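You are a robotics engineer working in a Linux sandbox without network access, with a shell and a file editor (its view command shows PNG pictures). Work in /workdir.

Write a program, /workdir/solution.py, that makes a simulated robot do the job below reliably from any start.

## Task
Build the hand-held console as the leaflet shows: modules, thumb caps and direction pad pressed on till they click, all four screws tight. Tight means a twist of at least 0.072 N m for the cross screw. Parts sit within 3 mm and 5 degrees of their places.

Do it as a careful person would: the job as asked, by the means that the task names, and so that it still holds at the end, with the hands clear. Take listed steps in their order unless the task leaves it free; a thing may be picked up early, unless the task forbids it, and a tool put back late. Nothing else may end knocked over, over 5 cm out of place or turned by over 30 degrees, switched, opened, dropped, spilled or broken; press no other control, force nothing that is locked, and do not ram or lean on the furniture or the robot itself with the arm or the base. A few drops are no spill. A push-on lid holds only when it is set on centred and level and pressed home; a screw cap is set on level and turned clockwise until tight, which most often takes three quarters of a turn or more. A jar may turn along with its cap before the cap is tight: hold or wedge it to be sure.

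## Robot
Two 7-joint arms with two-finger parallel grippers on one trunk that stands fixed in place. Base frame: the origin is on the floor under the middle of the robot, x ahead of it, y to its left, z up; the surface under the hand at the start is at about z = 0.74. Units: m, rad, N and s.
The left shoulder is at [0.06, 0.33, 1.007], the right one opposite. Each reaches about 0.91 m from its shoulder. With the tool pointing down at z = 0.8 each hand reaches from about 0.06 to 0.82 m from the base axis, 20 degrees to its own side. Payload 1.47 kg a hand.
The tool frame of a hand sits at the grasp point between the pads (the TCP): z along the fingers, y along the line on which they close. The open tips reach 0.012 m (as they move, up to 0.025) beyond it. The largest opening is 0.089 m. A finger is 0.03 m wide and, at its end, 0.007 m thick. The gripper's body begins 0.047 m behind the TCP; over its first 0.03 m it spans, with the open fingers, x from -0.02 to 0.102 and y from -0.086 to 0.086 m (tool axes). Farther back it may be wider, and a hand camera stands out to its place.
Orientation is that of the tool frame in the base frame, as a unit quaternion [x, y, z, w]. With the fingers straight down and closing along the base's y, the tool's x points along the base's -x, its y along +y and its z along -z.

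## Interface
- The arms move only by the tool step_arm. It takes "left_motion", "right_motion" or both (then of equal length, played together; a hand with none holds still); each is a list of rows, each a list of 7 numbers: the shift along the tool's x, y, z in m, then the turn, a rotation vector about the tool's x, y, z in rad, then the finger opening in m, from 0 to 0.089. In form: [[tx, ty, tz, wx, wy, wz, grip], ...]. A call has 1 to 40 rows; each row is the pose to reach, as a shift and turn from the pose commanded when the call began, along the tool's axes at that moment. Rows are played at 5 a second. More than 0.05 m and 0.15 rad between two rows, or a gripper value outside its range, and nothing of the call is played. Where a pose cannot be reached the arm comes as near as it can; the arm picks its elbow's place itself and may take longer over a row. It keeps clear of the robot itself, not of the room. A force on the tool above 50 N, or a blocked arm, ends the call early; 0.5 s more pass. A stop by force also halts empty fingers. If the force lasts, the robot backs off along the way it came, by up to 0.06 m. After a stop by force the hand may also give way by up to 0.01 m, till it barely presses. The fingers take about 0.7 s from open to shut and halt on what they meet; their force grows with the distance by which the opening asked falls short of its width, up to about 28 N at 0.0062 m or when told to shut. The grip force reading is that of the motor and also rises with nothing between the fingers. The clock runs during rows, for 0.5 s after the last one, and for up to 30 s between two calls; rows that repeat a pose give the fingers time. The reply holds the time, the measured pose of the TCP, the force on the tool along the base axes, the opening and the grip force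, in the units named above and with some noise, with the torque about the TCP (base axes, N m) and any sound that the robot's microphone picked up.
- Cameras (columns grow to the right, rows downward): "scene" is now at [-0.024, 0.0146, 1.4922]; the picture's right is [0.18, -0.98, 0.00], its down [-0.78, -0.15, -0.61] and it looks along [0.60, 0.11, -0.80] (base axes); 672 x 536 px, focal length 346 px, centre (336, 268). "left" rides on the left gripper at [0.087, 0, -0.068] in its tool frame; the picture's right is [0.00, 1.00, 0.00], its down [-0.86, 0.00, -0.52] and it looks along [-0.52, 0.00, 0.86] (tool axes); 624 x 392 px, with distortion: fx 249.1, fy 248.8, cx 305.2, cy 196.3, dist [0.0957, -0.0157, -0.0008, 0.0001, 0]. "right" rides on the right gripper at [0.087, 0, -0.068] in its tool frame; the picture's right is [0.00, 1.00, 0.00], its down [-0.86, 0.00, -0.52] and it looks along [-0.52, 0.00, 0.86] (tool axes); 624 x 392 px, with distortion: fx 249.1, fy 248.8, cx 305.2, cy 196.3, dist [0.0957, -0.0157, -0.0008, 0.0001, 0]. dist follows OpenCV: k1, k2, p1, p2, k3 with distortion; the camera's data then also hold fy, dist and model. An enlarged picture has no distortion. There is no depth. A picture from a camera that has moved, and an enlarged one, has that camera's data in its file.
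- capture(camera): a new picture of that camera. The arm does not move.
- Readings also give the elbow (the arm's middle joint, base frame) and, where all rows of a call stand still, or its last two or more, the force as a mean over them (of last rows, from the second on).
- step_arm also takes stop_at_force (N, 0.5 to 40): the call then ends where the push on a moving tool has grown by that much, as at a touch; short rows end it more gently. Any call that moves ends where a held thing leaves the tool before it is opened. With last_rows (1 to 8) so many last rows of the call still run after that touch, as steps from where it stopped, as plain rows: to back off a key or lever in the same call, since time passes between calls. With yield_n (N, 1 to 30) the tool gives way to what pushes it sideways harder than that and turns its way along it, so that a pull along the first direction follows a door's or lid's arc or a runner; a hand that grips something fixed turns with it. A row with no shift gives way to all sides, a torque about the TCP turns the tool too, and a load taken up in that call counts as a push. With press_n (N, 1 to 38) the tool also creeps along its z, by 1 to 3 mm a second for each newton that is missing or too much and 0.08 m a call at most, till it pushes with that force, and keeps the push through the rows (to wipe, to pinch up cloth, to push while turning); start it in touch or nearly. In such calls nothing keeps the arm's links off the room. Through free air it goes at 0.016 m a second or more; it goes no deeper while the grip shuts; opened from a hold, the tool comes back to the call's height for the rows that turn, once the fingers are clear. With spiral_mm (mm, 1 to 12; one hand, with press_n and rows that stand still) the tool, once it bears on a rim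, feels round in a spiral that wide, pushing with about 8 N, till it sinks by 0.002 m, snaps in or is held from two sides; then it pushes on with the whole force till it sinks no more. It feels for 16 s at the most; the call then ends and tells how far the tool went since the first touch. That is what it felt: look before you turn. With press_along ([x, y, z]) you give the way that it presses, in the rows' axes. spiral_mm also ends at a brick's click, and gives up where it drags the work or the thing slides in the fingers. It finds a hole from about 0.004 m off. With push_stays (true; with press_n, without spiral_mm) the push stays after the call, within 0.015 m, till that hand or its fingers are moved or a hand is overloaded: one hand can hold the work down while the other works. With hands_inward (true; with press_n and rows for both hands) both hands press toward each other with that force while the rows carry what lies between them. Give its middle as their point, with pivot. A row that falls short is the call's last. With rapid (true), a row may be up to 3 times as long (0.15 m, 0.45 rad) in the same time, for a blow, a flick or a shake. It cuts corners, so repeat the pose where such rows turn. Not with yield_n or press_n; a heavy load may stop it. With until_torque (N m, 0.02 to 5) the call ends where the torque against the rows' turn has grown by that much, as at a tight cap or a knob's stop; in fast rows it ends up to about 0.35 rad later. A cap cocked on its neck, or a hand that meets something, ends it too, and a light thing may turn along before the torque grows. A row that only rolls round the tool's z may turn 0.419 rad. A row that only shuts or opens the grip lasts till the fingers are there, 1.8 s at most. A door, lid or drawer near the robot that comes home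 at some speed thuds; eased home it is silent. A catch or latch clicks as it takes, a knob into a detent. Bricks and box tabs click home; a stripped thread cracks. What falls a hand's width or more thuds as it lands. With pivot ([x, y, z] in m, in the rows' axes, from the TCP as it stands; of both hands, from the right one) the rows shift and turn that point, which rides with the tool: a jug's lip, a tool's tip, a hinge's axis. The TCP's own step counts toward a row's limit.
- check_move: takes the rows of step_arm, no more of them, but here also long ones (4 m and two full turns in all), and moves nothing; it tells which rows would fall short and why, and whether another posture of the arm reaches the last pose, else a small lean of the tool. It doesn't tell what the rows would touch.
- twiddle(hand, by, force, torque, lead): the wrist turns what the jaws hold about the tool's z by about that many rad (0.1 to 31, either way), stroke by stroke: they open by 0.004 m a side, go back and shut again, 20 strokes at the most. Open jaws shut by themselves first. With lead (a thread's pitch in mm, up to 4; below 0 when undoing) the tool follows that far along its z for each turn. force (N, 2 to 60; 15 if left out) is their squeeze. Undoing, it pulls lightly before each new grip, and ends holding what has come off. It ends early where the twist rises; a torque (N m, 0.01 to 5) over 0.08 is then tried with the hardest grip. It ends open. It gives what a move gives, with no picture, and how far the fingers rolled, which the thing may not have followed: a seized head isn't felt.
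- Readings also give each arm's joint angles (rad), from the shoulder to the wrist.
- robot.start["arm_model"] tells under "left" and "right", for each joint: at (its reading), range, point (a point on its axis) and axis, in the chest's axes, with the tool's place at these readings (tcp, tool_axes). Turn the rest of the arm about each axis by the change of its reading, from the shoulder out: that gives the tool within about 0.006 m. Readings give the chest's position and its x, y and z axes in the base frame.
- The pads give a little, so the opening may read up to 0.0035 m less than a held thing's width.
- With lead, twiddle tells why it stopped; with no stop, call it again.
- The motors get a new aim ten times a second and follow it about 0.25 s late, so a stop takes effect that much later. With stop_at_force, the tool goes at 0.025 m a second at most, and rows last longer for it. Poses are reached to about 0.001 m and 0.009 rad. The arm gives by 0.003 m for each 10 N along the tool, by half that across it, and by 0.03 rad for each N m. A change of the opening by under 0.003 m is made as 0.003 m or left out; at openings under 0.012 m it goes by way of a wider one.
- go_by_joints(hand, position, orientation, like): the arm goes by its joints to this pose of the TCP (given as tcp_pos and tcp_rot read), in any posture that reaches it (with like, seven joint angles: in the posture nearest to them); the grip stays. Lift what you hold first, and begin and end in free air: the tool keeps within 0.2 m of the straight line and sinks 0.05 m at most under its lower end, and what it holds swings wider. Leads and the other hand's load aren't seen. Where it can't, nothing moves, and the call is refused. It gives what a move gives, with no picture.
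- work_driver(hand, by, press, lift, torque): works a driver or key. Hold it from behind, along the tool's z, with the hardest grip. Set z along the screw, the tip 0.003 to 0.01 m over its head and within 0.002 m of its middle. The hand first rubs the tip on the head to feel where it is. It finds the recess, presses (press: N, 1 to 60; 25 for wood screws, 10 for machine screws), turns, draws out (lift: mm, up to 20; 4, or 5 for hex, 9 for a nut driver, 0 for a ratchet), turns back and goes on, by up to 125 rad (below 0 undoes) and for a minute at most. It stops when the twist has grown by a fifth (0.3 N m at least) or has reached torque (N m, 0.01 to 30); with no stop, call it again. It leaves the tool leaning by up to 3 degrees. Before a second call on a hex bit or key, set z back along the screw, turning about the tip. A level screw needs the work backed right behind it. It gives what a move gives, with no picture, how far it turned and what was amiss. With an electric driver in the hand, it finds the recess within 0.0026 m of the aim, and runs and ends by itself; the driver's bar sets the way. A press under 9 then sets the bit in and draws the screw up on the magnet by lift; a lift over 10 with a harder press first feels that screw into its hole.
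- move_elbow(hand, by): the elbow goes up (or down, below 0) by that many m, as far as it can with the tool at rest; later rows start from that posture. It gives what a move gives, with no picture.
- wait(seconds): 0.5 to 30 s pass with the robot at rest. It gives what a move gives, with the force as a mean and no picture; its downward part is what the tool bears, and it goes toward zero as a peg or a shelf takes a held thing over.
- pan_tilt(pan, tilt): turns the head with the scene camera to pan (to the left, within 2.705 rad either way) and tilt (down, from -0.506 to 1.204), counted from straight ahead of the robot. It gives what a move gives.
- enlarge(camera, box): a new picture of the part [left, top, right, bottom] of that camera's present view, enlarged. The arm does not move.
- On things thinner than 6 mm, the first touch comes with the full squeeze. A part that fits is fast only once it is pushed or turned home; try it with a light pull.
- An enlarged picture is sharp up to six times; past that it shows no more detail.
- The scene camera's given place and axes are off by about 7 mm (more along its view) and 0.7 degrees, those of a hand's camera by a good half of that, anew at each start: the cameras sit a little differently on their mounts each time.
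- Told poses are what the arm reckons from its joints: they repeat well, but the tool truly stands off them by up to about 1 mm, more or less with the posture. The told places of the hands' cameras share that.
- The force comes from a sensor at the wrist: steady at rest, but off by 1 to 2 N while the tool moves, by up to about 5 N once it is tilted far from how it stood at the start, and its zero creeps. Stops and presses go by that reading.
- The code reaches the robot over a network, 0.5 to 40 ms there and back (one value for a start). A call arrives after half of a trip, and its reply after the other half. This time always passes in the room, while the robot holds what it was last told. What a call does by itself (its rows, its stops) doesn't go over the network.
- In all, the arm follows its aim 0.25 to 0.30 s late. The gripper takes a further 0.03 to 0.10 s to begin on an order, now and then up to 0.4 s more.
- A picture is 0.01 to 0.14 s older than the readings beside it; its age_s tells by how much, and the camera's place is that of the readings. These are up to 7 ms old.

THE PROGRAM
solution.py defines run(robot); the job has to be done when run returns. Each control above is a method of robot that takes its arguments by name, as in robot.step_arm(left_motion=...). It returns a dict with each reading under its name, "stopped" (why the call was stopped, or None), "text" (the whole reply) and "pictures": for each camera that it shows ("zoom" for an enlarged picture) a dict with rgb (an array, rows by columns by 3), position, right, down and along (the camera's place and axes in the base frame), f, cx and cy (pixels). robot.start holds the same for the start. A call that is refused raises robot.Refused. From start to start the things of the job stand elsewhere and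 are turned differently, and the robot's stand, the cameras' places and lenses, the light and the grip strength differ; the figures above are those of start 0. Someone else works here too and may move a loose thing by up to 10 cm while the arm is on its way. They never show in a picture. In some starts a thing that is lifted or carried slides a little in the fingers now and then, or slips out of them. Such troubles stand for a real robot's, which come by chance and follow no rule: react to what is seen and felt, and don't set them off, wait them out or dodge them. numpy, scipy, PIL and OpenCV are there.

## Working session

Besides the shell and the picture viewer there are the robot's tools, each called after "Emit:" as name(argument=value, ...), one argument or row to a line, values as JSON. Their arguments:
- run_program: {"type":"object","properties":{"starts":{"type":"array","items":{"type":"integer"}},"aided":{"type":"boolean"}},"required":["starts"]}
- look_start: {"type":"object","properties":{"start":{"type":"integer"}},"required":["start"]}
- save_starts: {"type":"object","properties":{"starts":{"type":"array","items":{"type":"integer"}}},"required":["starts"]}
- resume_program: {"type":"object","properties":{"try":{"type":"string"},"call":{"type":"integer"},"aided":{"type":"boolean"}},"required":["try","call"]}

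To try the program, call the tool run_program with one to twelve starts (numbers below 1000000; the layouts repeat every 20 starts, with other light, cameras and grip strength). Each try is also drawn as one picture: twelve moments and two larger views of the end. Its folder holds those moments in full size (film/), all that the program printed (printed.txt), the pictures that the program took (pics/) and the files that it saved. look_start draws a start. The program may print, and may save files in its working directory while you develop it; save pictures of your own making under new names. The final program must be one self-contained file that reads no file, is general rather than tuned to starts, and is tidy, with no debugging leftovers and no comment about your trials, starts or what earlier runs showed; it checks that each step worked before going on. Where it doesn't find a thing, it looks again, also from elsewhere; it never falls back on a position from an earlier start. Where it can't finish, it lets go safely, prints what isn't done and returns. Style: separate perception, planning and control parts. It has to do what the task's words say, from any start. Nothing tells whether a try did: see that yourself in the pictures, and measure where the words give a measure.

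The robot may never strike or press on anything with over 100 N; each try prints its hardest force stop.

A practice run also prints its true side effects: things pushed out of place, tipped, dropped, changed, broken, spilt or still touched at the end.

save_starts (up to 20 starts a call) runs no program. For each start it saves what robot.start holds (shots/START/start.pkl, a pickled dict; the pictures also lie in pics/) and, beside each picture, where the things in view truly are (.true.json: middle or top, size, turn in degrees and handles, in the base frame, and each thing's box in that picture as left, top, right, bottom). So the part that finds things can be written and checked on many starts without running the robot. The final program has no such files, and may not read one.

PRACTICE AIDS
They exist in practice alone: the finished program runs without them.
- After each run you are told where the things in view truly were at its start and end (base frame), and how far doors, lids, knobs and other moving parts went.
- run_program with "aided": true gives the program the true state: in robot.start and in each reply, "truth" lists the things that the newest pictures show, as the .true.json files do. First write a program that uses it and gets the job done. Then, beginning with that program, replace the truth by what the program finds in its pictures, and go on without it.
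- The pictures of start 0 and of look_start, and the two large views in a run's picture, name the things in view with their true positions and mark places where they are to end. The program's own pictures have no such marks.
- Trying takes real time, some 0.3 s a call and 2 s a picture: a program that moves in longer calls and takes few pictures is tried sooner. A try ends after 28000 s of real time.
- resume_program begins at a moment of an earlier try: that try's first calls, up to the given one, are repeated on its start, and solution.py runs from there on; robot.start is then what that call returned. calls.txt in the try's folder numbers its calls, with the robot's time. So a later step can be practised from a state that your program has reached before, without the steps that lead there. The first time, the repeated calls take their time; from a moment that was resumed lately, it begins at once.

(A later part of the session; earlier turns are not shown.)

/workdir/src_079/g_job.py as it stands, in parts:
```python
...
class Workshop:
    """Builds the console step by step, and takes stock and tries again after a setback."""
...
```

```bash
cd /workdir && cat src/f_control.py; cat mk; cat runs/079_start149/printed.txt | head -30; sed -n 125,175p runs/079_start149/calls.txt
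```

```text
# ======================================================================== control

STROKE, MOST_STROKES = 1.5 * np.pi, 12
RUNNING_FORCE, DRIVING_FORCE = 3.5, 7
SNUG_TORQUE, PROOF_TORQUE = 0.06, 0.12


class Setback(Exception):
    """Something did not go as planned; the step may be tried again."""


class Slip(Setback):
    """A part has left the fingers at about this pose."""

    def __init__(self, shape, pose):
        super().__init__(f"the {shape.name} slipped out of the fingers")
        self.shape, self.pose = shape, pose


class Undone(Exception):
    """A part that had been fitted is no longer in its seat."""

    def __init__(self, step):
        super().__init__(f"the {step.shape.name} is no longer in its place")
        self.step = step


class Camera:
    """Takes enlarged pictures of the place that matters."""

    def __init__(self, robot, name, picture):
        self.robot, self.name = robot, name
        self.focal = float(picture["f"])
        self.centre = np.array([picture["cx"], picture["cy"]])
        self.size = np.array(picture["rgb"].shape[1::-1], float)

    def boxes(self, pose, points, pixel, most):
        """At most so many boxes that cover the points, as near to the wanted pixel size as that allows."""
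        local = apply(inverse(pose), points)
        local = local[local[:, 2] > 0.03]
        if not len(local):
            return []
        spots = local[:, :2] / local[:, 2:] * self.focal + self.centre
        low, high = (np.clip(corner, 0, self.size) for corner in (spots.min(axis=0), spots.max(axis=0)))
        zoom = np.clip(np.median(local[:, 2]) / (self.focal * pixel), 1, 6)
        while True:
            side = self.size / zoom
            counts = np.maximum(np.ceil((high - low - 0.05 * side) / (0.95 * side)), 1).astype(int)
            if counts.prod() <= most or zoom == 1:
                break
            zoom = max(1, zoom * 0.95)
        starts = [np.clip(np.linspace(a, b - s, n) if n > 1 else [(a + b - s) / 2], 0, limit - s)
                  for a, b, s, n, limit in zip(low, high, side, counts, self.size)]
        return [[float(v) for v in (x, y, x + side[0], y + side[1])] for y in starts[1] for x in starts[0]]

    def pictures(self, pose, points, pixel, most):
        return [self.robot.enlarge(camera=self.name, box=box)["pictures"]["zoom"]
                for box in self.boxes(pose, points, pixel, most)]


class Hand:
    """One arm with its gripper and camera. Its pose is reckoned in the same frame as its pictures."""

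    def __init__(self, robot, side, room):
        start = robot.start
        self.robot, self.side, self.room = robot, side, room
        self.arm = Kinematics(start["arm_model"][side], frame(np.array(start["chest axes"]).T, start["chest position"]))
        self.camera = Camera(robot, side, start["pictures"][side])
        self.mount, self.calibrated = np.eye(4), False
        self.bias = np.eye(4)
        self.bench = BENCH
        self.parked = False
        self.load = None
        self.snaps = 0
        self.note(start)
        self.opening = self.width
        self.centre, self.moves = self.reading, 1

    def note(self, reply):
        def reading(name):
            return reply[f"{self.side}_{name}"]
        self.reading = frame(Rotation.from_quat(reading("tcp_rot")).as_matrix(), reading("tcp_pos"))
        self.joints = np.array(reading("joint angles"))
        self.force, self.moment = np.array(reading("force")), np.array(reading("moment"))
        self.width = float(reading("grip_width"))
        self.stopped, self.text = reply.get("stopped"), reply.get("text", "")
        self.snaps += any("snap" in line for line in self.text.splitlines() if line.startswith("heard"))

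    def follow(self, expected):
        """Keeps track of where the arm aims. Each move ends a little beside that, so readings are averaged."""
        miss = untwist(inverse(expected) @ self.reading)
        astray = self.stopped or np.linalg.norm(miss[:3]) > 1.5 * MM or np.linalg.norm(miss[3:]) > 0.02
        self.moves = 1 if astray else min(self.moves + 1, 5)
        self.centre = expected @ twist(miss / self.moves)

    def unbiased(self, told):
        return frame(self.bias[:3, :3] @ told[:3, :3], told[:3, 3] + self.bias[:3, 3])

    @property
    def pose(self):
        return self.unbiased(self.reading)

    @property
    def aim(self):
        return self.unbiased(self.centre)

    def photograph(self, points, pixel=0.15 * MM, most=1):
        pictures = self.camera.pictures(self.pose @ CAMERA @ self.mount, points, pixel, most)
        views = [View(picture, self.mount) for picture in pictures]
        if not views:
            raise Setback("the place is out of the camera's sight")
        tool = views[0].told @ inverse(CAMERA)
        self.bias = frame(tool[:3, :3] @ self.reading[:3, :3].T, tool[:3, 3] - self.reading[:3, 3])
        for view in views:
            view.covers = [(gripper_solids(self.width), tool)]
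        return views

    def photograph_beyond(self, points, pixel=0.15 * MM):
        """Pictures of what lies beyond the held part, and may be partly hidden by it."""
        views = self.photograph(points, pixel, 3)
        if self.load is not None:
            for view in views:
                view.covers.append((self.load.shape.solids, self.pose @ self.load.hold))
        return views

    def outline(self):
        """Points on the gripper and on what it holds, in the tool frame."""
        points = np.r_[BODY, finger_points(max(self.opening, self.width))]
        return points if self.load is None else np.r_[points, apply(self.load.hold, corners_of(self.load.shape))]

    def lowest_point(self):
        """The height of the finger tips, once the hand has come to rest."""
        self.rest()
        return apply(self.pose, finger_points(self.width))[:, 2].min()

    def check_load(self):
        load, gone = self.load, "left the" in (self.stopped or "")
        if load is not None and (gone or self.width < max(load.width - 3.5 * MM, load.width / 2)):
            self.load = None
            raise Slip(load.shape, self.pose @ load.hold)

    def play(self, steps, openings=None, **options):
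        """Plays rows, each a shift and turn from the present aim."""
        openings = openings or [self.opening] * len(steps)
        rows = [[*map(float, step), float(opening)] for step, opening in zip(steps, openings)]
        self.parked = False
        self.note(self.robot.step_arm(**{f"{self.side}_motion": rows}, **options))
        if set(options) - {"stop_at_force"}:
            self.centre, self.moves = self.reading, 1
        elif np.any(steps):
            self.follow(self.centre @ twist(steps[-1]))
        self.check_load()

    def rest(self):
        """Stands still for a moment, which gives a steady force reading."""
        self.play([np.zeros(6)] * 2)
        return self.force

    def glide(self, target, pace=0.02, **options):
        """Goes straight to the target, by at most `pace` in a row. Tells whether it came there unstopped."""
        while True:
            way = untwist(inverse(self.aim) @ target)
            count = int(max(1, np.ceil(np.linalg.norm(way[:3]) / pace), np.ceil(np.linalg.norm(way[3:]) / 0.12)))
            self.play([way * (k + 1) / count for k in range(min(count, 40))], **options)
            if self.stopped or count <= 40:
                return not self.stopped

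    def lift(self, height, pace=3 * MM, **options):
        return self.glide(shift(z=height) @ self.aim, pace, **options)

    def back_off(self, distance, pace):
        self.glide(self.aim @ shift(z=-distance), pace)

    def settle(self, target, points=((0, 0, 0.025),), tolerance=0.2 * MM):
        """Corrects the aim until the given points of the tool are over their places.

        The arm does not answer to very small changes, so each correction is made as a little hop.
        """
        for _ in range(4):
            miss = apply(target, points) - apply(self.aim, points)
            if self.moves > 2 and np.linalg.norm(miss * [1, 1, 0.5], axis=1).max() < tolerance:
                break
            over = shift(z=2.6 * MM) @ target
            if np.linalg.norm(untwist(inverse(self.aim) @ over)[3:]) > 0.1:
                self.glide(over)
            self.play([untwist(inverse(self.aim) @ pose) for pose in (over, target)], stop_at_force=6)
            if self.stopped:
                raise Setback("the hand met something")

    def set_fingers(self, opening):
        self.opening = float(np.clip(opening, 0, WIDE_OPEN))
        self.play([np.zeros(6)] * 2)

    def close_on(self, width):
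        """Closes by small steps, so that a light part is not flicked away, and then squeezes."""
        steps = np.arange(self.opening - 3.1 * MM, max(width, 12 * MM), -3.1 * MM)
        self.opening = max(0.0, width - 8 * MM)
        self.play([np.zeros(6)] * (len(steps) + 2), [*steps, self.opening, self.opening])

    def raised(self, pose):
        """The pose, lifted until the fingers and their load pass over everything on the bench."""
        return shift(z=max(0.0, ABOVE_ALL - apply(pose, self.outline())[:, 2].min())) @ pose

    def rise(self):
        above = self.raised(self.aim)
        if above[2, 3] - self.pose[2, 3] > 0.004:
            self.glide(above, 0.015)

    def course(self, goal):
        """Postures that lead to the goal clear of the leaflet and of the things on the bench."""
        points, courses = self.outline(), []
        for back, up in ((0, 0), (0, 0.03), (0.05, 0), (0, 0.07), (0.1, 0), (0.06, 0.07), (0.16, 0.03), (0.12, 0.12)):
            stations = [shift(-back * (pose[0, 3] > 0.5), 0, up) @ pose
                        for pose in (self.pose, goal) if up or (back and pose[0, 3] > 0.5)]
            postures = [self.joints]
            for station in stations + [goal]:
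                joints = self.arm.solve(station)
                postures += [] if joints is None else self.arm.route(postures[-1], joints)
            if joints is None:
                raise Setback("the arm does not reach there")
            swept = [apply(self.arm.forward(a + (b - a) * s)[0], points)
                     for a, b in zip(postures, postures[1:]) for s in np.linspace(0, 1, 9)]
            gaps, heights = [self.room.gap(at) for at in swept], [at[:, 2].min() for at in swept]
            lack = max(min(0.02, gaps[0] - 0.002, gaps[-1] - 0.002) - min(gaps),
                       min(ABOVE_ALL, heights[0], heights[-1]) - 0.009 - min(heights))
            courses.append((lack, postures[1:]))
            if lack < 0:
                break
        return min(courses, key=lambda entry: entry[0])[1]

    def swing(self, goal):
        """Goes by the joints to a pose in free air."""
        postures = self.course(goal)
        self.parked = False
        for joints in postures:
            pose = goal if joints is postures[-1] else self.arm.forward(joints)[0]
            told = frame(self.bias[:3, :3].T @ pose[:3, :3], pose[:3, 3] - self.bias[:3, 3])
            try:
                self.note(self.robot.go_by_joints(hand=self.side, position=told[:3, 3].tolist(), like=joints.tolist(),
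                                                  orientation=Rotation.from_matrix(told[:3, :3]).as_quat().tolist()))
                self.moves = 1
                self.follow(told)
            except self.robot.Refused:
                self.glide(pose, 0.03, stop_at_force=10)
                if np.linalg.norm(self.pose[:3, 3] - pose[:3, 3]) > 0.005:
                    self.arm.barred.append(goal)
                    raise Setback("the arm finds no way there") from None
            self.check_load()
            if self.stopped:
                raise Setback(f"the arm was stopped ({self.stopped})")

    def travel(self, target):
        """Rises, crosses over to the target and comes down to it."""
        self.rise()
        above = self.raised(target)
        way = untwist(inverse(self.pose) @ above)
        if np.linalg.norm(way[:3]) < 0.13 and np.linalg.norm(way[3:]) < 0.4:
            self.glide(above, 0.03)
        else:
            self.swing(above)
            self.rest()
        if above[2, 3] - target[2, 3] > 1 * MM and not self.glide(target, 0.01, stop_at_force=5):
            raise Setback("the hand met something on its way down")

    def park(self):
        """Takes the arm out of the other's way and out of the head camera's sight."""
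        if not self.parked:
            side = np.sign(self.arm.shoulder[1])
            place = (0.2, side * 0.68, 1.0) if self.load is None else (0.45, side * 0.56, BENCH + 0.1)
            self.travel(self.raised(flat(*place, side * 1.2) @ DOWN))
            self.parked = True

    def feel_down(self, distance, force=3.0, pace=0.6 * MM):
        """Goes down slowly until it touches. Tells whether it did."""
        return not self.lift(-distance, pace, stop_at_force=force)

    def feel_in(self):
        """Feels round in a small spiral until what it holds sinks in, and pushes that on."""
        self.play([np.zeros(6)] * 7, press_n=14, spiral_mm=2.5)

    def tug(self, free):
        """Pulls lightly at what it holds, given the force that this gave in free air. Tells whether it was caught."""
        self.lift(2.2 * MM)
        pull = free[2] - min(self.force[2], self.rest()[2])
        if pull > 1.8:
            self.lift(-2.2 * MM, 0.6 * MM)
        return pull > 1.8

    def press(self, forces):
        """Pushes along the tool, harder each time until something snaps, and eases off. Tells whether it snapped."""
        snaps = self.snaps
        for force in forces:
            self.play([np.zeros(6)] * 7, press_n=force, yield_n=1)
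            if self.snaps > snaps:
                break
        for lighter in (25, 15, 8, 3, 1):
            if lighter < force:
                self.play([np.zeros(6)] * 5, press_n=lighter, yield_n=1)
        return self.snaps > snaps

    def roll(self, tip, angle, back=0.0, **options):
        """Draws back along the tool, and turns it about the line through the tip of what it holds."""
        count = int(np.ceil(abs(angle) / (0.36 if "rapid" in options else 0.14)))
        turns = np.r_[0, 0, 0, np.linspace(0, angle, count + 1)]
        self.play([np.r_[0, 0, -back, 0, 0, turn] for turn in turns], pivot=tip.tolist(), **options)

    def drive(self, tip, seated):
        """Turns the screw under the screwdriver's tip, stroke by stroke. Tells whether it has become tight.

        The press is light until the tip is near the height `seated`. It gives up where the screw stops sinking.
        """
        sense = np.sign(self.arm.forward(self.joints)[2][6] @ self.pose[:3, 2])
        self.roll(tip, -STROKE / 2 - sense * self.joints[6], rapid=True)
        idle, heights = self.moment, []
        for _ in range(MOST_STROKES):
            force = RUNNING_FORCE if heights and heights[-1] > 2.5 * MM else DRIVING_FORCE
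            self.roll(tip, STROKE, press_n=force, until_torque=SNUG_TORQUE)
            if self.stopped:
                return "torque" in self.stopped and self.bears_twist(tip, idle)
            heights.append(apply(self.pose, tip)[2] - seated)
            stalled = len(heights) > 3 and heights[-1] > heights[-4] - 0.5 * MM
            if stalled or not -3 * MM < heights[-1] < min(heights) + 1.2 * MM:
                break
            self.roll(tip, -STROKE, back=4.5 * MM + 0.6 * MM * force, rapid=True)
        return False

    def bears_twist(self, tip, idle):
        """Turns the pressed screwdriver on by little steps, giving way to what pushes its tip aside.

        Tells whether the screw holds against the proof torque, given the moment that the wrist read in free air.
        """
        relief, twists = np.zeros(3), [0.0]
        for _ in range(16):
            self.play([np.r_[relief, 0, 0, 0.04]] * 4, press_n=DRIVING_FORCE + 1, pivot=tip.tolist())
            twists.append((idle - self.moment) @ self.pose[:3, :3] @ unit(tip))
            if np.mean(twists[-2:]) > PROOF_TORQUE:
                return True
            relief = np.cross(UP, self.moment - idle) @ self.pose[:3, :3] * [4 * MM, 4 * MM, 0]
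        return False

    def withdraw(self):
        """Draws straight back from what the fingers have let go of, and rises."""
        self.back_off(0.012, 3 * MM)
        self.rise()

    def let_go(self, opening):
        self.load = None
        self.set_fingers(opening)


class Load:
    """A part between the fingers: its pose in the tool frame, the opening that it gives, and how it was taken."""

    def __init__(self, shape, hold, width, grip=None, source=None):
        self.shape, self.hold, self.width, self.grip, self.source = shape, hold, width, grip, source
#!/bin/bash
cd /workdir
if [ -n "$1" ]; then cat src/*.py dev/harness.py dev/$1.py > solution.py; else cat src/*.py > solution.py; fi
python3 -m py_compile solution.py && (python3 -m pyflakes solution.py 2>/dev/null | grep -v redefinition | head)
setback: the fingers did not close on the speaker
setback: the fingers did not close on the speaker
setback: the fingers did not close on the speaker
setback: the fingers did not close on the speaker
setback: the fingers did not close on the speaker
setback: the fingers did not close on the speaker
setback: the fingers did not close on the speaker
setback: the fingers did not close on the speaker
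setback: the fingers did not close on the speaker
setback: the fingers did not close on the speaker
setback: the fingers did not close on the speaker
setback: the fingers did not close on the speaker
Not done: fit the speaker; fit the speaker; fit the battery; fit the main board; fit the amplifier module; fit the processor module; fit the screen; fit the front shell; fit the screw; fit the screw; fit the screw; fit the screw; tighten a screw; tighten a screw; tighten a screw; tighten a screw; put the screwdriver back; fit the direction pad; fit the thumb cap; fit the thumb cap
125 141.1 s step_arm
126 142.4 s step_arm
127 145.0 s go_by_joints
128 146.3 s step_arm
129 146.3 s enlarge
130 146.4 s enlarge
131 149.2 s go_by_joints
132 151.4 s go_by_joints
133 152.3 s step_arm
134 152.3 s enlarge
135 152.3 s enlarge
136 152.5 s enlarge
137 154.7 s go_by_joints
138 156.1 s step_arm
139 156.1 s enlarge
140 156.9 s step_arm
141 157.8 s step_arm
142 160.2 s step_arm
143 160.2 s enlarge
144 161.2 s step_arm
145 164.0 s step_arm
146 166.4 s step_arm
147 167.5 s step_arm
148 169.1 s step_arm
149 170.4 s step_arm
150 173.2 s go_by_joints
151 175.3 s step_arm
152 175.3 s enlarge
153 175.3 s enlarge
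154 177.4 s go_by_joints
155 179.5 s go_by_joints
156 180.5 s step_arm
157 180.5 s enlarge
158 180.5 s enlarge
159 180.6 s enlarge
160 185.5 s go_by_joints
161 187.3 s step_arm
162 187.3 s enlarge
163 188.1 s step_arm
164 189.0 s step_arm
165 191.4 s step_arm
166 191.4 s enlarge
167 192.4 s step_arm
168 195.2 s step_arm
169 197.2 s step_arm
170 198.3 s step_arm
171 199.8 s step_arm
172 201.2 s step_arm
173 203.9 s go_by_joints
174 206.3 s step_arm
175 206.3 s enlarge
```

```bash
cd /workdir && cat > dev/m30.py <<'EOF'
def main(robot):
    go(Workshop(Spy(robot)), 0, 7)
EOF
./mk m30
```

```text
(no output)
```

Emit:
run_program(
  starts=[149,158],
)

```text
start 149: the program ran to its end; ended at 453 s after 392 calls; force stops 0; side effects: hand speaker is still touched; picture: runs/080_start149/film.png
truly, at the start (base frame, m): beige back shell middle [0.451, 0.111, 0.76], turned -23.0 degrees; silver flat battery middle [0.651, -0.087, 0.745], turned 92.0 degrees; green main board middle [0.735, 0.077, 0.77], turned -71.0 degrees; black screen middle [0.728, 0.27, 0.757], turned -94.0 degrees; teal front shell middle [0.492, 0.353, 0.754], turned 180.0 degrees; round speaker middle [0.426, -0.328, 0.744], turned -137.0 degrees; round speaker middle [0.5, -0.131, 0.744], turned 86.0 degrees; blue processor module middle [0.463, -0.07, 0.747], turned 173.0 degrees; red amplifier module middle [0.728, -0.403, 0.747], turned -92.0 degrees; black thumb cap middle [0.589, -0.208, 0.748], turned 178.0 degrees; black thumb cap middle [0.646, -0.181, 0.748], turned 65.0 degrees; orange direction pad middle [0.604, -0.279, 0.747], turned -61.0 degrees; cross screw middle [0.819, -0.349, 0.744], turned 17.0 degrees; cross screw middle [0.529, -0.044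, 0.744], turned 71.0 degrees; cross screw middle [0.585, -0.353, 0.744], turned -91.0 degrees; cross screw middle [0.388, -0.134, 0.744], turned -83.0 degrees
truly, at the end (base frame, m): beige back shell middle [0.451, 0.111, 0.76], turned -23.0 degrees; silver flat battery middle [0.651, -0.087, 0.745], turned 92.0 degrees; green main board middle [0.735, 0.077, 0.77], turned -71.0 degrees; black screen middle [0.728, 0.27, 0.757], turned -94.0 degrees; teal front shell middle [0.492, 0.353, 0.754], turned 180.0 degrees; round speaker middle [0.424, -0.333, 0.744], turned -139.0 degrees; round speaker middle [0.5, -0.131, 0.744], turned 86.0 degrees; blue processor module middle [0.463, -0.07, 0.747], turned 173.0 degrees; red amplifier module middle [0.728, -0.403, 0.747], turned -92.0 degrees; black thumb cap middle [0.589, -0.208, 0.748], turned 178.0 degrees; black thumb cap middle [0.646, -0.181, 0.748], turned 65.0 degrees; orange direction pad middle [0.604, -0.279, 0.747], turned -61.0 degrees; cross screw middle [0.819, -0.349, 0.744], turned 17.0 degrees; cross screw middle [0.529, -0.044, 0.744], turned 71.0 degrees; cross screw middle [0.585, -0.353, 0.744], turned -91.0 degrees; cross screw middle [0.388, -0.134, 0.744], turned -83.0 degrees
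setback: the fingers did not close on the speaker
setback: the fingers did not close on the speaker
setback: the fingers did not close on the speaker
setback: the fingers did not close on the speaker
setback: the fingers did not close on the speaker
setback: the fingers did not close on the speaker
setback: the fingers did not close on the speaker
setback: the fingers did not close on the speaker
setback: the fingers did not close on the speaker
setback: the fingers did not close on the speaker
setback: the fingers did not close on the speaker
setback: the fingers did not close on the speaker
FAILED fit the speaker

start 158: the program ran to its end; ended at 995 s after 850 calls; force stops 0; side effects: none; picture: runs/080_start158/film.png
truly, at the start (base frame, m): beige back shell middle [0.678, 0.112, 0.76], turned -90.0 degrees; silver flat battery middle [0.549, 0.217, 0.745], turned 98.0 degrees; green main board middle [0.809, 0.086, 0.771], turned 84.0 degrees; black screen middle [0.743, 0.317, 0.757], turned -95.0 degrees; teal front shell middle [0.511, 0.415, 0.754], turned 74.0 degrees; round speaker middle [0.602, -0.07, 0.744], turned 71.0 degrees; round speaker middle [0.513, 0.073, 0.744], turned -116.0 degrees; blue processor module middle [0.642, -0.225, 0.747], turned -67.0 degrees; red amplifier module middle [0.511, -0.372, 0.747], turned 172.0 degrees; black thumb cap middle [0.747, -0.183, 0.748], turned -94.0 degrees; black thumb cap middle [0.669, -0.324, 0.748], turned 164.0 degrees; orange direction pad middle [0.543, 0.008, 0.747], turned -177.0 degrees; cross screw middle [0.589, 0.156, 0.744], turned 152.0 degrees; cross screw middle [0.684, -0.163, 0.744], turned -89.0 degrees; cross screw middle [0.62, -0.137, 0.744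], turned -156.0 degrees; cross screw middle [0.64, -0.063, 0.744], turned 162.0 degrees
truly, at the end (base frame, m): beige back shell middle [0.406, -0.084, 0.76], turned -92.0 degrees; silver flat battery middle [0.414, -0.084, 0.748], turned -92.0 degrees; green main board middle [0.41, -0.084, 0.769], turned -92.0 degrees; black screen middle [0.409, -0.083, 0.774], turned 88.0 degrees; teal front shell middle [0.511, 0.415, 0.754], turned 74.0 degrees; round speaker middle [0.374, -0.141, 0.747], turned -173.0 degrees; round speaker middle [0.377, -0.025, 0.747], turned -118.0 degrees; blue processor module middle [0.411, -0.06, 0.763], turned -92.0 degrees; black thumb cap middle [0.747, -0.183, 0.748], turned -94.0 degrees; black thumb cap middle [0.669, -0.324, 0.748], turned 164.0 degrees; orange direction pad middle [0.543, 0.008, 0.747], turned -177.0 degrees; cross screw middle [0.589, 0.155, 0.744], turned -172.0 degrees; cross screw middle [0.684, -0.163, 0.744], turned -89.0 degrees; cross screw middle [0.62, -0.137, 0.744], turned -156.0 degrees; cross screw middle [0.64, -0.063, 0.744], turned 162.0 degrees; screw block middle [0.754, -0.085, 0.747], turned -90.0 degrees
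setback: the fingers did not close on the speaker
setback: the speaker slipped out of the fingers
setback: the speaker slipped out of the fingers
setback: the fingers did not close on the screen
setback: the fingers did not close on the screen
setback: the screen slipped out of the fingers
setback: the fingers did not close on the screen
DONE
```

```bash
cd /workdir; grep -n "TASK" runs/080_start149/log.txt; awk '/TASK 1 /{f=1} f' runs/080_start149/log.txt | cut -c1-260 | head -120
```

```text
1:TASK 0 lay out the back shell
120:TASK 1 fit the speaker
TASK 1 fit the speaker
> install speaker [89s]
> bring speaker [89s]
> fetch speaker [89s]
> find speaker [89s]
> find_on_bench speaker [89s]
> candidates speaker [89s]
> open_bench [89s]
> inspect speaker (427.0 -325.5 739.8 yaw 0.0 tilt 0.1)  [90s]
  #109 t122 r1.1 go_b r [-0.76 -0.4  -0.05  2.54  0.21  1.08 -1.12]  p [ 311.4 -533.6  928.2] F [-0.3 -0.6  0.6] M [ 40. -60. -10.] w88.7 g0  
  #110 t124 r0.7 go_b r [-0.35 -0.05  0.02  2.5   0.49  0.85 -2.19]  p [ 423.3 -383.4  841.2] F [ 0.  -0.2  0.8] M [-30.   0.  10.] w88.7 g0  
  #111 t125 r0.5 step r 2x[ 0.  0.  0.  0.  0.  0. 89.]  p [ 423.4 -383.3  841.3] F [ 0.1 -0.3  0.9] M [-10.  10.  10.] w88.7 g0  
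    recognise speaker [112, 113] (426.4 -327.7 739.1 yaw -0.0 tilt 0.0) q0.98 s116 rating 0.98 moved 
    best_turn speaker [114] (426.4 -327.7 739.1 yaw -0.0 tilt 0.0) q1.00 s60 rating 1.00 moved [-0.   -0.    0.01 -0.02 -0.04 -0.  ]
> to_seat way 0.18 right w28 gcost 0.00  to (386.8 104.9 742.0 yaw 67.3 tilt 0.1)
> pick speaker way 0.18 right w28 gcost 0.00  to (386.8 104.9 742.0 yaw 67.3 tilt 0.1) [95s]
  #115 t127 r0.6 step r 4x[  -0.16    2.54   18.35   10.02 -376.96  -57.83   40.  ]  p [ 426.5 -377.4  824.5] F [ 0.2 -0.4 -0.4] M [50. 20. 10.] w39.9 g0  
    track speaker [116] (426.4 -327.4 738.9 yaw 90.0 tilt 0.0) q0.98 s62  moved [ 0.29 -0.09 -0.24  0.25  0.49  0.  ]
  #117 t128 r0.3 step r 1x[ -0.02   0.02 -10.91   0.     0.     0.    40.  ]  p [ 426.1 -377.2  835.2] F [ 0.2 -0.3 -0.6] M [ 40.  30. -10.] w39.9 g0  
  #118 t129 r0.3 step r 2x[52.18 -0.37 -0.07  3.18  1.2  -0.06 40.  ]  p [ 425.3 -324.3  835. ] F [ 0.  -0.5 -0.4] M [ 70. -20.  10.] w39.9 g0  
  #119 t131 r0.7 step r 5x[-0.09  0.11 46.48  0.68  0.4  -0.07 40.  ] {'stop_at_force': 5} p [ 425.4 -324.4  789. ] F [ 0.2 -0.1 -0.1] M [10. 20.  0.] w39.9 g0  
    settle_fit speaker [116, 120] (426.6 -327.3 739.3 yaw 90.0 tilt 0.3) q0.96 s122  moved [ 0.16 -0.14  0.47 -1.12 -5.69 -0.  ]
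    settle_fit speaker [120] (426.7 -327.4 739.2 yaw 90.0 tilt 0.2) q0.97 s62  moved [-0.18 -0.14 -0.18  1.6   1.29 -0.  ]
  #121 t132 r0.3 step r 2x[ 0.11  0.18 -0.63 -3.57  7.16 -1.15 40.  ] {'stop_at_force': 6} p [ 425.9 -325.7  789.7] F [-0.1 -0.5 -0.2] M [ 70. -20.   0.] w39.9 g0  
  #122 t135 r0.7 step r 11x[ 0.19  0.01 15.98  0.12 -0.46 -0.28 40.  ] {'stop_at_force': 3.5} p [ 425.9 -324.1  773.3] F [ 0.1 -0.5 -0.1] M [70. 10. 10.] w39.9 g0  
  #123 t137 r0.5 step r 5x[ 0.  0.  0.  0.  0.  0. 20.]  p [ 426.  -324.1  773.6] F [-0.2 -0.5  0.4] M [ 70. -10.   0.] w19.6 g0  
setback: the fingers did not close on the speaker
> take_stock [99s]
> clear_hands [99s]
  #124 t138 r0.3 step r 2x[ 0.   0.   0.   0.   0.   0.  27.6]  p [ 425.9 -324.1  773.5] F [ 0.  -0.4  0. ] M [60.  0.  0.] w27.5 g0  
  #125 t139 r0.4 step r 5x[  0.   -0.  -12.    0.    0.    0.   27.6]  p [ 425.6 -324.1  785.5] F [ 0.  -0.5 -0.1] M [ 70. -10. -10.] w27.5 g0  
  #126 t141 r0.5 step r 4x[  0.29   0.07 -51.01   0.     0.     0.    27.6 ]  p [ 425.8 -324.3  836.5] F [-0.1 -0.2  0.2] M [ 30. -10.   0.] w27.5 g0  
> find_console [100s]
  #127 t143 r0.8 go_b r [ 0.75  0.08  0.1   2.26 -0.03  0.43  0.02]  p [413.8  72.6 909.8] F [-0.5 -1.   0.7] M [100. -30.  10.] w27.5 g0  
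  #128 t145 r0.4 step r 2x[ 0.  0.  0.  0.  0.  0. 89.]  p [413.7  72.7 909.8] F [-0.8 -0.7  0.7] M [ 70. -90. -10.] w88.7 g0  
    track back shell [129, 130] (451.9 111.6 739.0 yaw -22.7 tilt 0.1) q0.93 s676  moved [-0.05  0.27  0.04 -2.37  0.55  0.04]
> install speaker [103s]
> bring speaker [103s]
> fetch speaker [103s]
> find speaker [103s]
> inspect speaker (426.4 -327.7 739.1 yaw 90.0 tilt 0.0)  [103s]
  #131 t147 r0.6 go_b r [ 0.41 -0.19 -0.    2.56  0.2   0.64 -0.92]  p [ 418.  -156.3  878.2] F [-0.1 -0.6  0.1] M [ 80. -20.   0.] w88.4 g0  
  #132 t149 r0.8 go_b r [-0.22 -0.06 -0.1   2.51  0.48  0.85 -2.18]  p [ 422.8 -384.2  841.4] F [ 0.3 -0.2  0.6] M [-10.  40.  10.] w88.7 g0  
  #133 t150 r0.3 step r 2x[ 0.  0.  0.  0.  0.  0. 89.]  p [ 422.9 -383.8  841.4] F [ 0.2 -0.1  0.6] M [-10.  20.  10.] w88.7 g0  
    recognise speaker [134, 135] (426.6 -327.5 738.9 yaw 0.0 tilt 0.0) q1.00 s111 rating 1.00 moved 
    best_turn speaker [136] (426.6 -327.4 739.0 yaw 0.0 tilt 0.0) q1.00 s60 rating 1.00 moved [-0.    0.    0.06 -0.02 -0.05  0.  ]
> to_seat way 0.13 right w28 gcost 0.00  to (386.9 105.2 742.1 yaw 67.3 tilt 0.1)
> pick speaker way 0.13 right w28 gcost 0.00  to (386.9 105.2 742.1 yaw 67.3 tilt 0.1) [106s]
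  #137 t152 r0.6 go_b r [-0.12 -0.16  0.01  2.68  0.    0.62 -1.16]  p [ 401.7 -370.   824.7] F [ 0.1 -0.2  0.3] M [30. 10. 10.] w88.7 g0  
  #138 t154 r0.4 step r 2x[ 0.  0.  0.  0.  0.  0. 40.]  p [ 401.8 -370.1  824.7] F [-0.1 -0.2  0.2] M [ 20. -20.   0.] w40.5 g0  
    track speaker [139] (427.0 -327.3 738.8 yaw 60.0 tilt 0.0) q0.94 s60  moved [ 0.39 -0.29 -0.18 -0.64 -0.52 -0.  ]
  #140 t155 r0.3 step r 1x[ -0.     0.01 -10.91   0.     0.     0.    40.  ]  p [ 401.4 -370.   836.1] F [-0.2 -0.4 -0.3] M [ 50. -30.   0.] w40.5 g0  
  #141 t156 r0.4 step r 2x[52.22  0.4   0.12  0.51  1.33 -0.5  40.  ]  p [ 428.1 -324.9  835.9] F [ 0.3 -0.4 -0.2] M [60. 30.  0.] w40.5 g0  
  #142 t158 r0.6 step r 5x[-0.04  0.02 46.63  0.29  0.51  0.08 40.  ] {'stop_at_force': 5} p [ 428.3 -325.4  789.3] F [ 0.2 -0.4  0. ] M [40. 10.  0.] w40.5 g0  
    settle_fit speaker [139, 143] (427.1 -327.1 739.3 yaw 60.0 tilt 0.5) q0.95 s120  moved [ 0.16  0.04  0.47 -0.63 -7.25  0.  ]
    settle_fit speaker [143] (426.9 -327.2 739.1 yaw 60.0 tilt 0.4) q0.91 s58  moved [-0.19  0.06 -0.18 -0.3   1.86  0.  ]
  #144 t161 r0.8 step r 11x[-0.03  0.11 15.59 -0.57  7.65  1.18 40.  ] {'stop_at_force': 3.5} p [ 427.9 -325.4  774.1] F [-0.1 -0.4 -0.1] M [ 50. -10.   0.] w40.5 g0  
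  #145 t163 r0.7 step r 5x[ 0.  0.  0.  0.  0.  0. 20.]  p [ 428.7 -325.4  773.7] F [ 0.8 -0.8  2.1] M [ 40. -10.   0.] w19.2 g0  
setback: the fingers did not close on the speaker
> take_stock [111s]
> clear_hands [111s]
  #146 t164 r0.5 step r 2x[ 0.   0.   0.   0.   0.   0.  27.2]  p [ 427.8 -325.2  773.6] F [-0.4 -0.2  0. ] M [ 20. -60.   0.] w27.2 g0  
  #147 t166 r0.4 step r 5x[ -0.    0.  -12.    0.    0.    0.   27.2]  p [ 427.9 -325.3  785.7] F [-0.4 -0.3 -0.1] M [ 40. -50. -10.] w27.2 g0  
  #148 t167 r0.4 step r 4x[  0.41   0.03 -50.92   0.     0.     0.    27.2 ]  p [ 427.6 -325.1  836.7] F [-0.4 -0.6  0. ] M [ 90. -40.   0.] w27.2 g0  
> find_console [112s]
  #149 t169 r0.5 go_b r [ 0.74  0.08  0.1   2.26 -0.03  0.43  0.02]  p [415.7  72.1 909.6] F [-0.3 -1.   0.3] M [120. -50.  10.] w27.2 g0  
  #150 t170 r0.3 step r 2x[ 0.  0.  0.  0.  0.  0. 89.]  p [415.9  72.2 909.9] F [-0.4 -1.   0.4] M [130. -40.  20.] w88.4 g0  
    track back shell [151, 152] (451.9 111.2 739.0 yaw -22.7 tilt 0.1) q0.94 s676  moved [ 0.11 -0.36 -0.03 -2.01  0.57  0.1 ]
> install speaker [114s]
> bring speaker [114s]
> fetch speaker [114s]
> find speaker [114s]
> inspect speaker (426.6 -327.4 739.0 yaw 60.0 tilt 0.0)  [114s]
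  #153 t173 r0.6 go_b r [ 0.42 -0.18 -0.02  2.56  0.19  0.64 -0.9 ]  p [ 419.9 -155.5  879. ] F [ 0.1 -0.8  0.4] M [110.  20.  20.] w88.4 g0  
  #154 t175 r0.7 go_b r [-0.26 -0.05 -0.06  2.51  0.49  0.85 -2.18]  p [ 423.4 -383.7  841.4] F [ 0.2 -0.4  0.9] M [-10.  40.  10.] w88.4 g0  
  #155 t176 r0.2 step r 2x[ 0.  0.  0.  0.  0.  0. 89.]  p [ 423.4 -383.4  841.6] F [ 0.1 -0.2  0.8] M [-30.  20.  10.] w88.4 g0  
    recognise speaker [156, 157] (426.6 -327.3 738.8 yaw 0.0 tilt 0.0) q1.00 s109 rating 1.00 moved 
    best_turn speaker [158] (426.6 -327.3 738.8 yaw 0.0 tilt 0.0) q1.00 s60 rating 1.00 moved [-0.    0.   -0.02 -0.03 -0.07  0.  ]
> to_seat way 0.37 right w28 gcost 0.00  to (386.9 104.8 742.1 yaw 67.3 tilt 0.1)
> pick speaker way 0.37 right w28 gcost 0.00  to (386.9 104.8 742.1 yaw 67.3 tilt 0.1) [118s]
  #159 t181 r1.6 go_b r [ 0.13 -0.16  0.    2.68 -0.    0.62  1.18]  p [ 400.7 -283.4  824.8] F [ 0.  -0.4  0. ] M [ 60. -10.   0.] w88.4 g0  
  #160 t182 r0.4 step r 2x[ 0.  0.  0.  0.  0.  0. 40.]  p [ 400.7 -283.3  824.8] F [ 0.2 -0.6  0. ] M [80. 10.  0.] w39.9 g0  
    track speaker [161] (426.9 -326.9 738.8 yaw -60.0 tilt 0.0) q0.99 s63  moved [-0.15  0.44  0.01  0.01  0.22 -0.  ]
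  #162 t183 r0.3 step r 1x[  0.02   0.   -10.75   0.     0.     0.    40.  ]  p [ 400.2 -283.6  836.1] F [ 0.1 -0.2 -0.2] M [10.  0.  0.] w39.9 g0  
  #163 t184 r0.3 step r 2x[54.24 -0.03  0.26  1.13 -1.77  1.58 40.  ]  p [ 428.1 -330.3  835.6] F [ 0.  -0.6 -0.5] M [70.  0.  0.] w39.9 g0  
  #164 t186 r0.7 step r 5x[ 0.01  0.07 46.57  0.44  0.2   0.58 40.  ] {'stop_at_force': 5} p [ 427.8 -330.7  789.1] F [ 0.1 -0.5 -0.3] M [60. 20.  0.] w39.9 g0  
    settle_fit speaker [161, 165] (426.9 -327.0 739.0 yaw -60.0 tilt 0.4) q0.96 s122  moved [ 0.09 -0.04  0.2  -0.28 -6.73 -0.  ]
    settle_fit speaker [165] (426.7 -326.9 738.8 yaw -60.0 tilt 0.3) q0.95 s60  moved [-0.16 -0.06 -0.17 -0.24  0.93  0.  ]
  #166 t189 r0.7 step r 11x[ 0.03 -0.21 15.41  0.81  7.04  0.5  40.  ] {'stop_at_force': 3.5} p [ 428.1 -330.2  773.1] F [-0.1 -0.5  0. ] M [ 70. -10.  10.] w39.9 g0  
  #167 t191 r0.5 step r 5x[ 0.  0.  0.  0.  0.  0. 20.]  p [ 428.4 -330.1  773.8] F [-0.2 -0.3  1.6] M [ 40. -30.   0.] w20.1 g0  
setback: the fingers did not close on the speaker
> take_stock [123s]
> clear_hands [123s]
  #168 t192 r0.4 step r 2x[ 0.   0.   0.   0.   0.   0.  28.1]  p [ 428.4 -330.1  773.7] F [-0.3 -0.4 -0.2] M [ 60. -50.   0.] w28.1 g0  
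  #169 t194 r0.5 step r 4x[  0.    0.  -12.    0.    0.    0.   28.1]  p [ 428.  -330.2  785.3] F [ 0.1 -0.3 -0.3] M [40. 10.  0.] w28.1 g0  
  #170 t195 r0.6 step r 4x[  0.27  -0.09 -51.47   0.     0.     0.    28.1 ]  p [ 427.2 -330.   837.3] F [-0.4 -0.3 -0.2] M [ 40. -70. -10.] w28.1 g0  
> find_console [125s]
  #171 t197 r0.7 go_b r [ 0.78  0.07  0.07  2.28 -0.01  0.42  0.  ]  p [415.7  66.4 910.3] F [-0.6 -0.6  0.7] M [ 60. -70.   0.] w28.1 g0  
  #172 t198 r0.4 step r 2x[ 0.  0.  0.  0.  0.  0. 89.]  p [415.5  65.7 910.2] F [-0.5 -0.8  0.4] M [100. -60.  20.] w88.7 g0  
    track back shell [173, 174] (451.9 111.5 738.9 yaw -22.7 tilt 0.2) q0.93 s678  moved [-0.09  0.24 -0.05 -2.55  1.04 -0.32]
> install speaker [127s]
> bring speaker [127s]
> fetch speaker [127s]
> find speaker [127s]
> inspect speaker (426.6 -327.3 738.8 yaw -60.0 tilt 0.0)  [127s]
  #175 t200 r0.8 go_b r [ 0.41 -0.2  -0.01  2.57  0.21  0.64 -0.92]  p [ 419.6 -158.8  879.5] F [ 0.1 -0.4 -0.2] M [60. 20. 10.] w88.7 g0  
  #176 t202 r0.8 go_b r [-0.28 -0.05 -0.04  2.51  0.49  0.85 -2.19]  p [ 423.4 -383.   841.9] F [ 0.  -0.2  0.7] M [-10.   0.  10.] w88.7 g0  
  #177 t203 r0.5 step r 2x[ 0.  0.  0.  0.  0.  0. 89.]  p [ 423.4 -383.3  841.9] F [ 0.1 -0.1  0.7] M [-20.  10.  10.] w88.7 g0  
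    recognise speaker [178, 179] (426.3 -327.6 739.0 yaw -0.0 tilt 0.0) q0.99 s108 rating 0.99 moved 
    best_turn speaker [180] (426.4 -327.6 739.0 yaw -0.0 tilt 0.0) q0.98 s58 rating 0.98 moved [ 0.02 -0.02  0.07  0.02 -0.01 -0.  ]
> to_seat way 2.18 right w28 gcost 0.00  to (386.9 105.1 742.0 yaw 67.3 tilt 0.2)
> pick speaker way 2.18 right w28 gcost 0.00  to (386.9 105.1 742.0 yaw 67.3 tilt 0.2) [131s]
  #181 t205 r0.6 step r 4x[  -0.71    2.39   18.13   11.51 -375.07  -61.67   40.  ]  p [ 425.7 -376.6  824.6] F [ 0.  -0.7 -0.1] M [100. -20.   0.] w39.9 g0  
    track speaker [182] (426.7 -327.6 739.0 yaw 90.0 tilt 0.0) q0.98 s62  moved [ 0.01 -0.29 -0.04  0.2   0.62  0.  ]
  #183 t206 r0.3 step r 1x[  0.     0.02 -11.     0.     0.     0.    40.  ]  p [ 425.9 -376.9  835.7] F [ 0.1 -0.2 -0.2] M [30. 20.  0.] w39.9 g0  
  #184 t207 r0.3 step r 2x[51.99  0.12  0.03  1.29 -0.26  0.89 40.  ]  p [ 425.4 -324.9  835.3] F [ 0.  -0.3 -0.5] M [ 40. -10.   0.] w39.9 g0  
  #185 t209 r0.7 step r 5x[ 0.05  0.14 46.3  -0.42  0.56  0.33 40.  ] {'stop_at_force': 5} p [ 426.3 -324.7  789.8] F [ 0.2 -0.2 -0.2] M [ 20.   0. -10.] w39.9 g0  
    settle_fit speaker [182, 186] (426.6 -327.7 738.7 yaw 90.0 tilt 0.2) q0.99 s125  moved [-0.08  0.08 -0.3   1.47  1.87  0.  ]
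    settle_fit speaker [186] (426.5 -327.6 738.8 yaw 90.0 tilt 0.1) q0.96 s61  moved [ 0.11  0.08  0.1   0.21 -1.76  0.  ]
  #187 t212 r0.7 step r 11x[ 0.11  0.14 16.18  0.47 -1.06  0.   40.  ] {'stop_at_force': 3.5} p [ 426.1 -324.9  773.5] F [-0.4 -0.3 -0.2] M [ 30. -70.   0.] w39.9 g0  
```

```bash
cd /workdir && grep -n "mount" runs/080_start149/log.txt | cut -c1-220; grep -n "class Grip" -A75 src/e_planning.py
```

```text
29:    mount [0. 0. 0. 0. 0. 0.] (447.8 115.0 740.9 yaw -22.7 tilt 0.3) [0.]
34:    mount [-1.64  1.9  -0.68 -2.21 -3.28 -0.54] (450.0 112.7 742.0 yaw -22.8 tilt 0.1) [0.19 0.18]
39:    mount [-2.51  1.57  0.95 -1.77 -2.64 -0.39] (449.9 111.9 740.4 yaw -22.8 tilt 0.1) [0.2  0.34 0.13]
45:    mount [-2.36  1.49  0.97 -2.02 -3.43 -1.38] (449.8 111.8 740.3 yaw -22.7 tilt 0.1) [0.16 0.42 0.08 0.2 ]
50:    mount [-2.3   1.61  0.99 -2.05 -3.43 -1.4 ] (449.9 112.0 740.2 yaw -22.7 tilt 0.1) [0.15 0.42 0.11 0.29 0.2 ]
55:    mount [-2.3   1.63  1.06 -2.06 -3.36 -1.69] (449.9 112.0 740.1 yaw -22.7 tilt 0.1) [0.17 0.45 0.11 0.3  0.16 0.12]
61:    mount [-2.29  1.73  1.02 -1.6  -3.45 -1.44] (449.9 112.0 740.2 yaw -22.7 tilt 0.2) [0.16 0.49 0.12 0.31 0.12 0.09 0.2 ]
77:    mount [0. 0. 0. 0. 0. 0.] (452.5 108.2 723.6 yaw -22.6 tilt 0.3) [0.]
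82:    mount [ 7.92  1.28 -1.89 -1.79  2.01  0.65] (453.8 116.6 725.6 yaw -22.6 tilt 0.1) [0.11 0.12]
87:    mount [  2.79   2.1  -14.4    0.81   1.45   2.16] (452.0 111.3 738.1 yaw -22.7 tilt 0.2) [0.08 0.28 0.16]
92:    mount [  2.51   1.94 -15.06   0.42   1.91   2.7 ] (451.9 111.2 738.9 yaw -22.7 tilt 0.1) [0.06 0.34 0.11 0.3 ]
98:    mount [  2.52   2.06 -15.1    1.17   2.31   1.89] (451.9 111.3 738.9 yaw -22.7 tilt 0.1) [0.12 0.34 0.14 0.28 0.15]
104:    mount [  2.56   1.86 -15.12   0.52   2.25   1.43] (451.9 111.3 739.0 yaw -22.7 tilt 0.1) [0.17 0.36 0.16 0.25 0.1  0.11]
109:    mount [  2.45   1.74 -15.13   0.13   2.62   1.63] (451.8 111.4 739.0 yaw -22.7 tilt 0.1) [0.22 0.36 0.16 0.22 0.09 0.08 0.11]
147:class Grip:
148-    """A way to take a part: where the finger tips are in the part's frame, and how far apart.
149-
150-    At a yaw of zero the fingers close along the part's y. A lean turns the tool about that line, a roll across it.
151-    `edge` is how far from the middle of the fingers' ends the part is taken, `axle` the height of a lying round part.
152-    In a `bearing` grip the fingers' ends are set on the part. `rest` is the part's pose over a place on the bench
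153-    at which it is laid down, `leeway` how far short of the grip the fingers may be stopped, and `shortfall` by how
154-    much their opening may read less than the width.
155-    """
156-
157-    def __init__(self, x, y, tips, yaw, width, play=12, edge=0, lean=0.0, roll=0.0, axle=None, risk=0.0, bearing=False,
158-                 shortfall=3.6):
159-        self.tips, self.width, self.bearing, self.shortfall = tips * MM, width * MM, bearing, shortfall * MM
160-        self.rest, self.leeway = np.eye(4), max(1.2 * MM, 3.2 * MM - self.tips)
161-        self.opening = min(WIDE_OPEN, self.width + play * MM)
162-        self.cost = risk + 2 * float(np.hypot(lean, roll))
163-        tool = (flat(x * MM, y * MM, 0, yaw) @ DOWN @ turn_y(lean) @ turn_x(roll)
164-                @ shift(-edge * MM, 0, -finger_reach(self.width)))
165-        lack = self.tips - apply(tool, np.r_[finger_points(self.width), finger_points(self.opening)])[:, 2].min()
166-        aside = 0.0 if axle is None else (axle * MM - lack) * np.tan(roll)
167-        self.tool = shift(z=lack) @ turn_z(yaw) @ shift(y=aside) @ turn_z(-yaw) @ tool
168-
169-    def footprint(self):
170-        """Points of the part's frame that the fingers sweep or lean over, with a margin."""
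171-        ys = np.linspace(self.width / 2, self.opening / 2 + 0.0095, 12)
172-        return apply(self.tool, [(x, side * y, finger_reach(self.width) - back) for x in np.linspace(-0.017, 0.017, 24)
173-                                 for y in ys for side in (-1, 1) for back in (0, 0, 0.012)])
174-
175-
176-class OddGrip(Grip):
177-    """A grip on a part that has fallen. It is laid down as near to its proper attitude as the hand can lean
178-    while the gripper's body keeps the given headroom over the bench."""
179-
180-    ATTITUDES = np.array([DOWN @ turn_y(lean) @ turn_x(roll)
181-                          for lean in np.arange(-25, 37) * 0.03 for roll in np.arange(-4, 5) * 0.08])
182-
183-    def __init__(self, shape, tool, width, opening, bite, cost, headroom):
184-        self.tool, self.width, self.opening, self.bearing = tool, width, opening, False
185-        self.leeway, self.shortfall = max(1.2 * MM, bite - 2 * MM), min(7 * MM, 0.65 * width)
186-        hold, ups = inverse(tool), self.ATTITUDES[:, 2, :3].T
187-        part, fingers, body = ((points @ ups).min(axis=0)
188-                               for points in (apply(hold, shape.hull), finger_points(opening), BODY))
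189-        floors = np.minimum(part, fingers - 0.5 * MM)
190-        misses = np.abs(np.arccos(np.clip((hold @ shape.own)[:3, 2] @ ups, -1, 1)) - tilt_of(shape.own))
191-        costs = 3 * misses + 10 * np.clip(misses - 1.3, 0, 0.6) + 80 * (part - floors) + 0.4 * np.arccos(-ups[2])
192-        costs[body - floors < headroom + 0.5 * MM] = np.inf
193-        best = np.argmin(costs)
194-        laid = self.ATTITUDES[best] @ hold
195-        self.rest = turn_z(-yaw_of(laid)) @ shift(*-apply(laid, shape.middle)[:2], -floors[best]) @ laid
196-        self.cost = cost + costs[best]
197-
198-
199-def approaches(shape, pose, walls):
200-    """Tool frames at the part's middle whose fingers close on opposite faces of it, nearly so, or along given walls."""
201-    body = pose @ shape.own
202-    body, turns = (body, (0, np.pi / 2)) if shape.body.period else (spun(body, UP), np.arange(6) * np.pi / 6)
203-    lines = [body[:3, 2]] + [(body @ turn_z(turn))[:3, 1] for turn in turns]
204-    lines = [line for line in lines if abs(line[2]) < 0.65]
205-    lines += [unit([*unit(line[:2]), np.sign(line[2]) * max(0.15, abs(line[2]) - 0.3)])
206-              for line in lines if abs(line[2]) > 0.25]
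207-    lines += [wall for wall in walls if all(abs(wall @ line) < 0.995 for line in lines)]
208-    for line, lean in itertools.product(lines + [-line for line in lines],
209-                                        (-0.52, -0.42, -0.2, 0, 0.3, 0.6, 0.88, 1.0, 1.07)):
210-        down = unit(line * line[2] - UP)
211-        yield frame(np.c_[np.cross(line, down), line, down], apply(pose, shape.middle)) @ turn_y(lean)
212-
213-
214-def pinches(points):
215-    """Where the fingers' ends may go to pinch a part whose points are given along the tool's axes, from its middle.
216-
217-    Each comes as a cost, the middle between the ends, the width, and how far inside the pads the part is met.
218-    """
219-    nearest, side = points[:, 2].min(), np.abs(points[:, 0]).max()
220-    edges = np.unique(np.round(np.linspace(-1, 1, 9) * min(0.02, 0.0105 + 0.3 * side), 3))
221-    for edge, depth in itertools.product(edges, np.arange(nearest + 3 * MM, min(8 * MM, nearest + 0.034), 1.25 * MM)):
222-        inside = np.minimum(0.015 - np.abs(points[:, 0] - edge), depth - points[:, 2])
```

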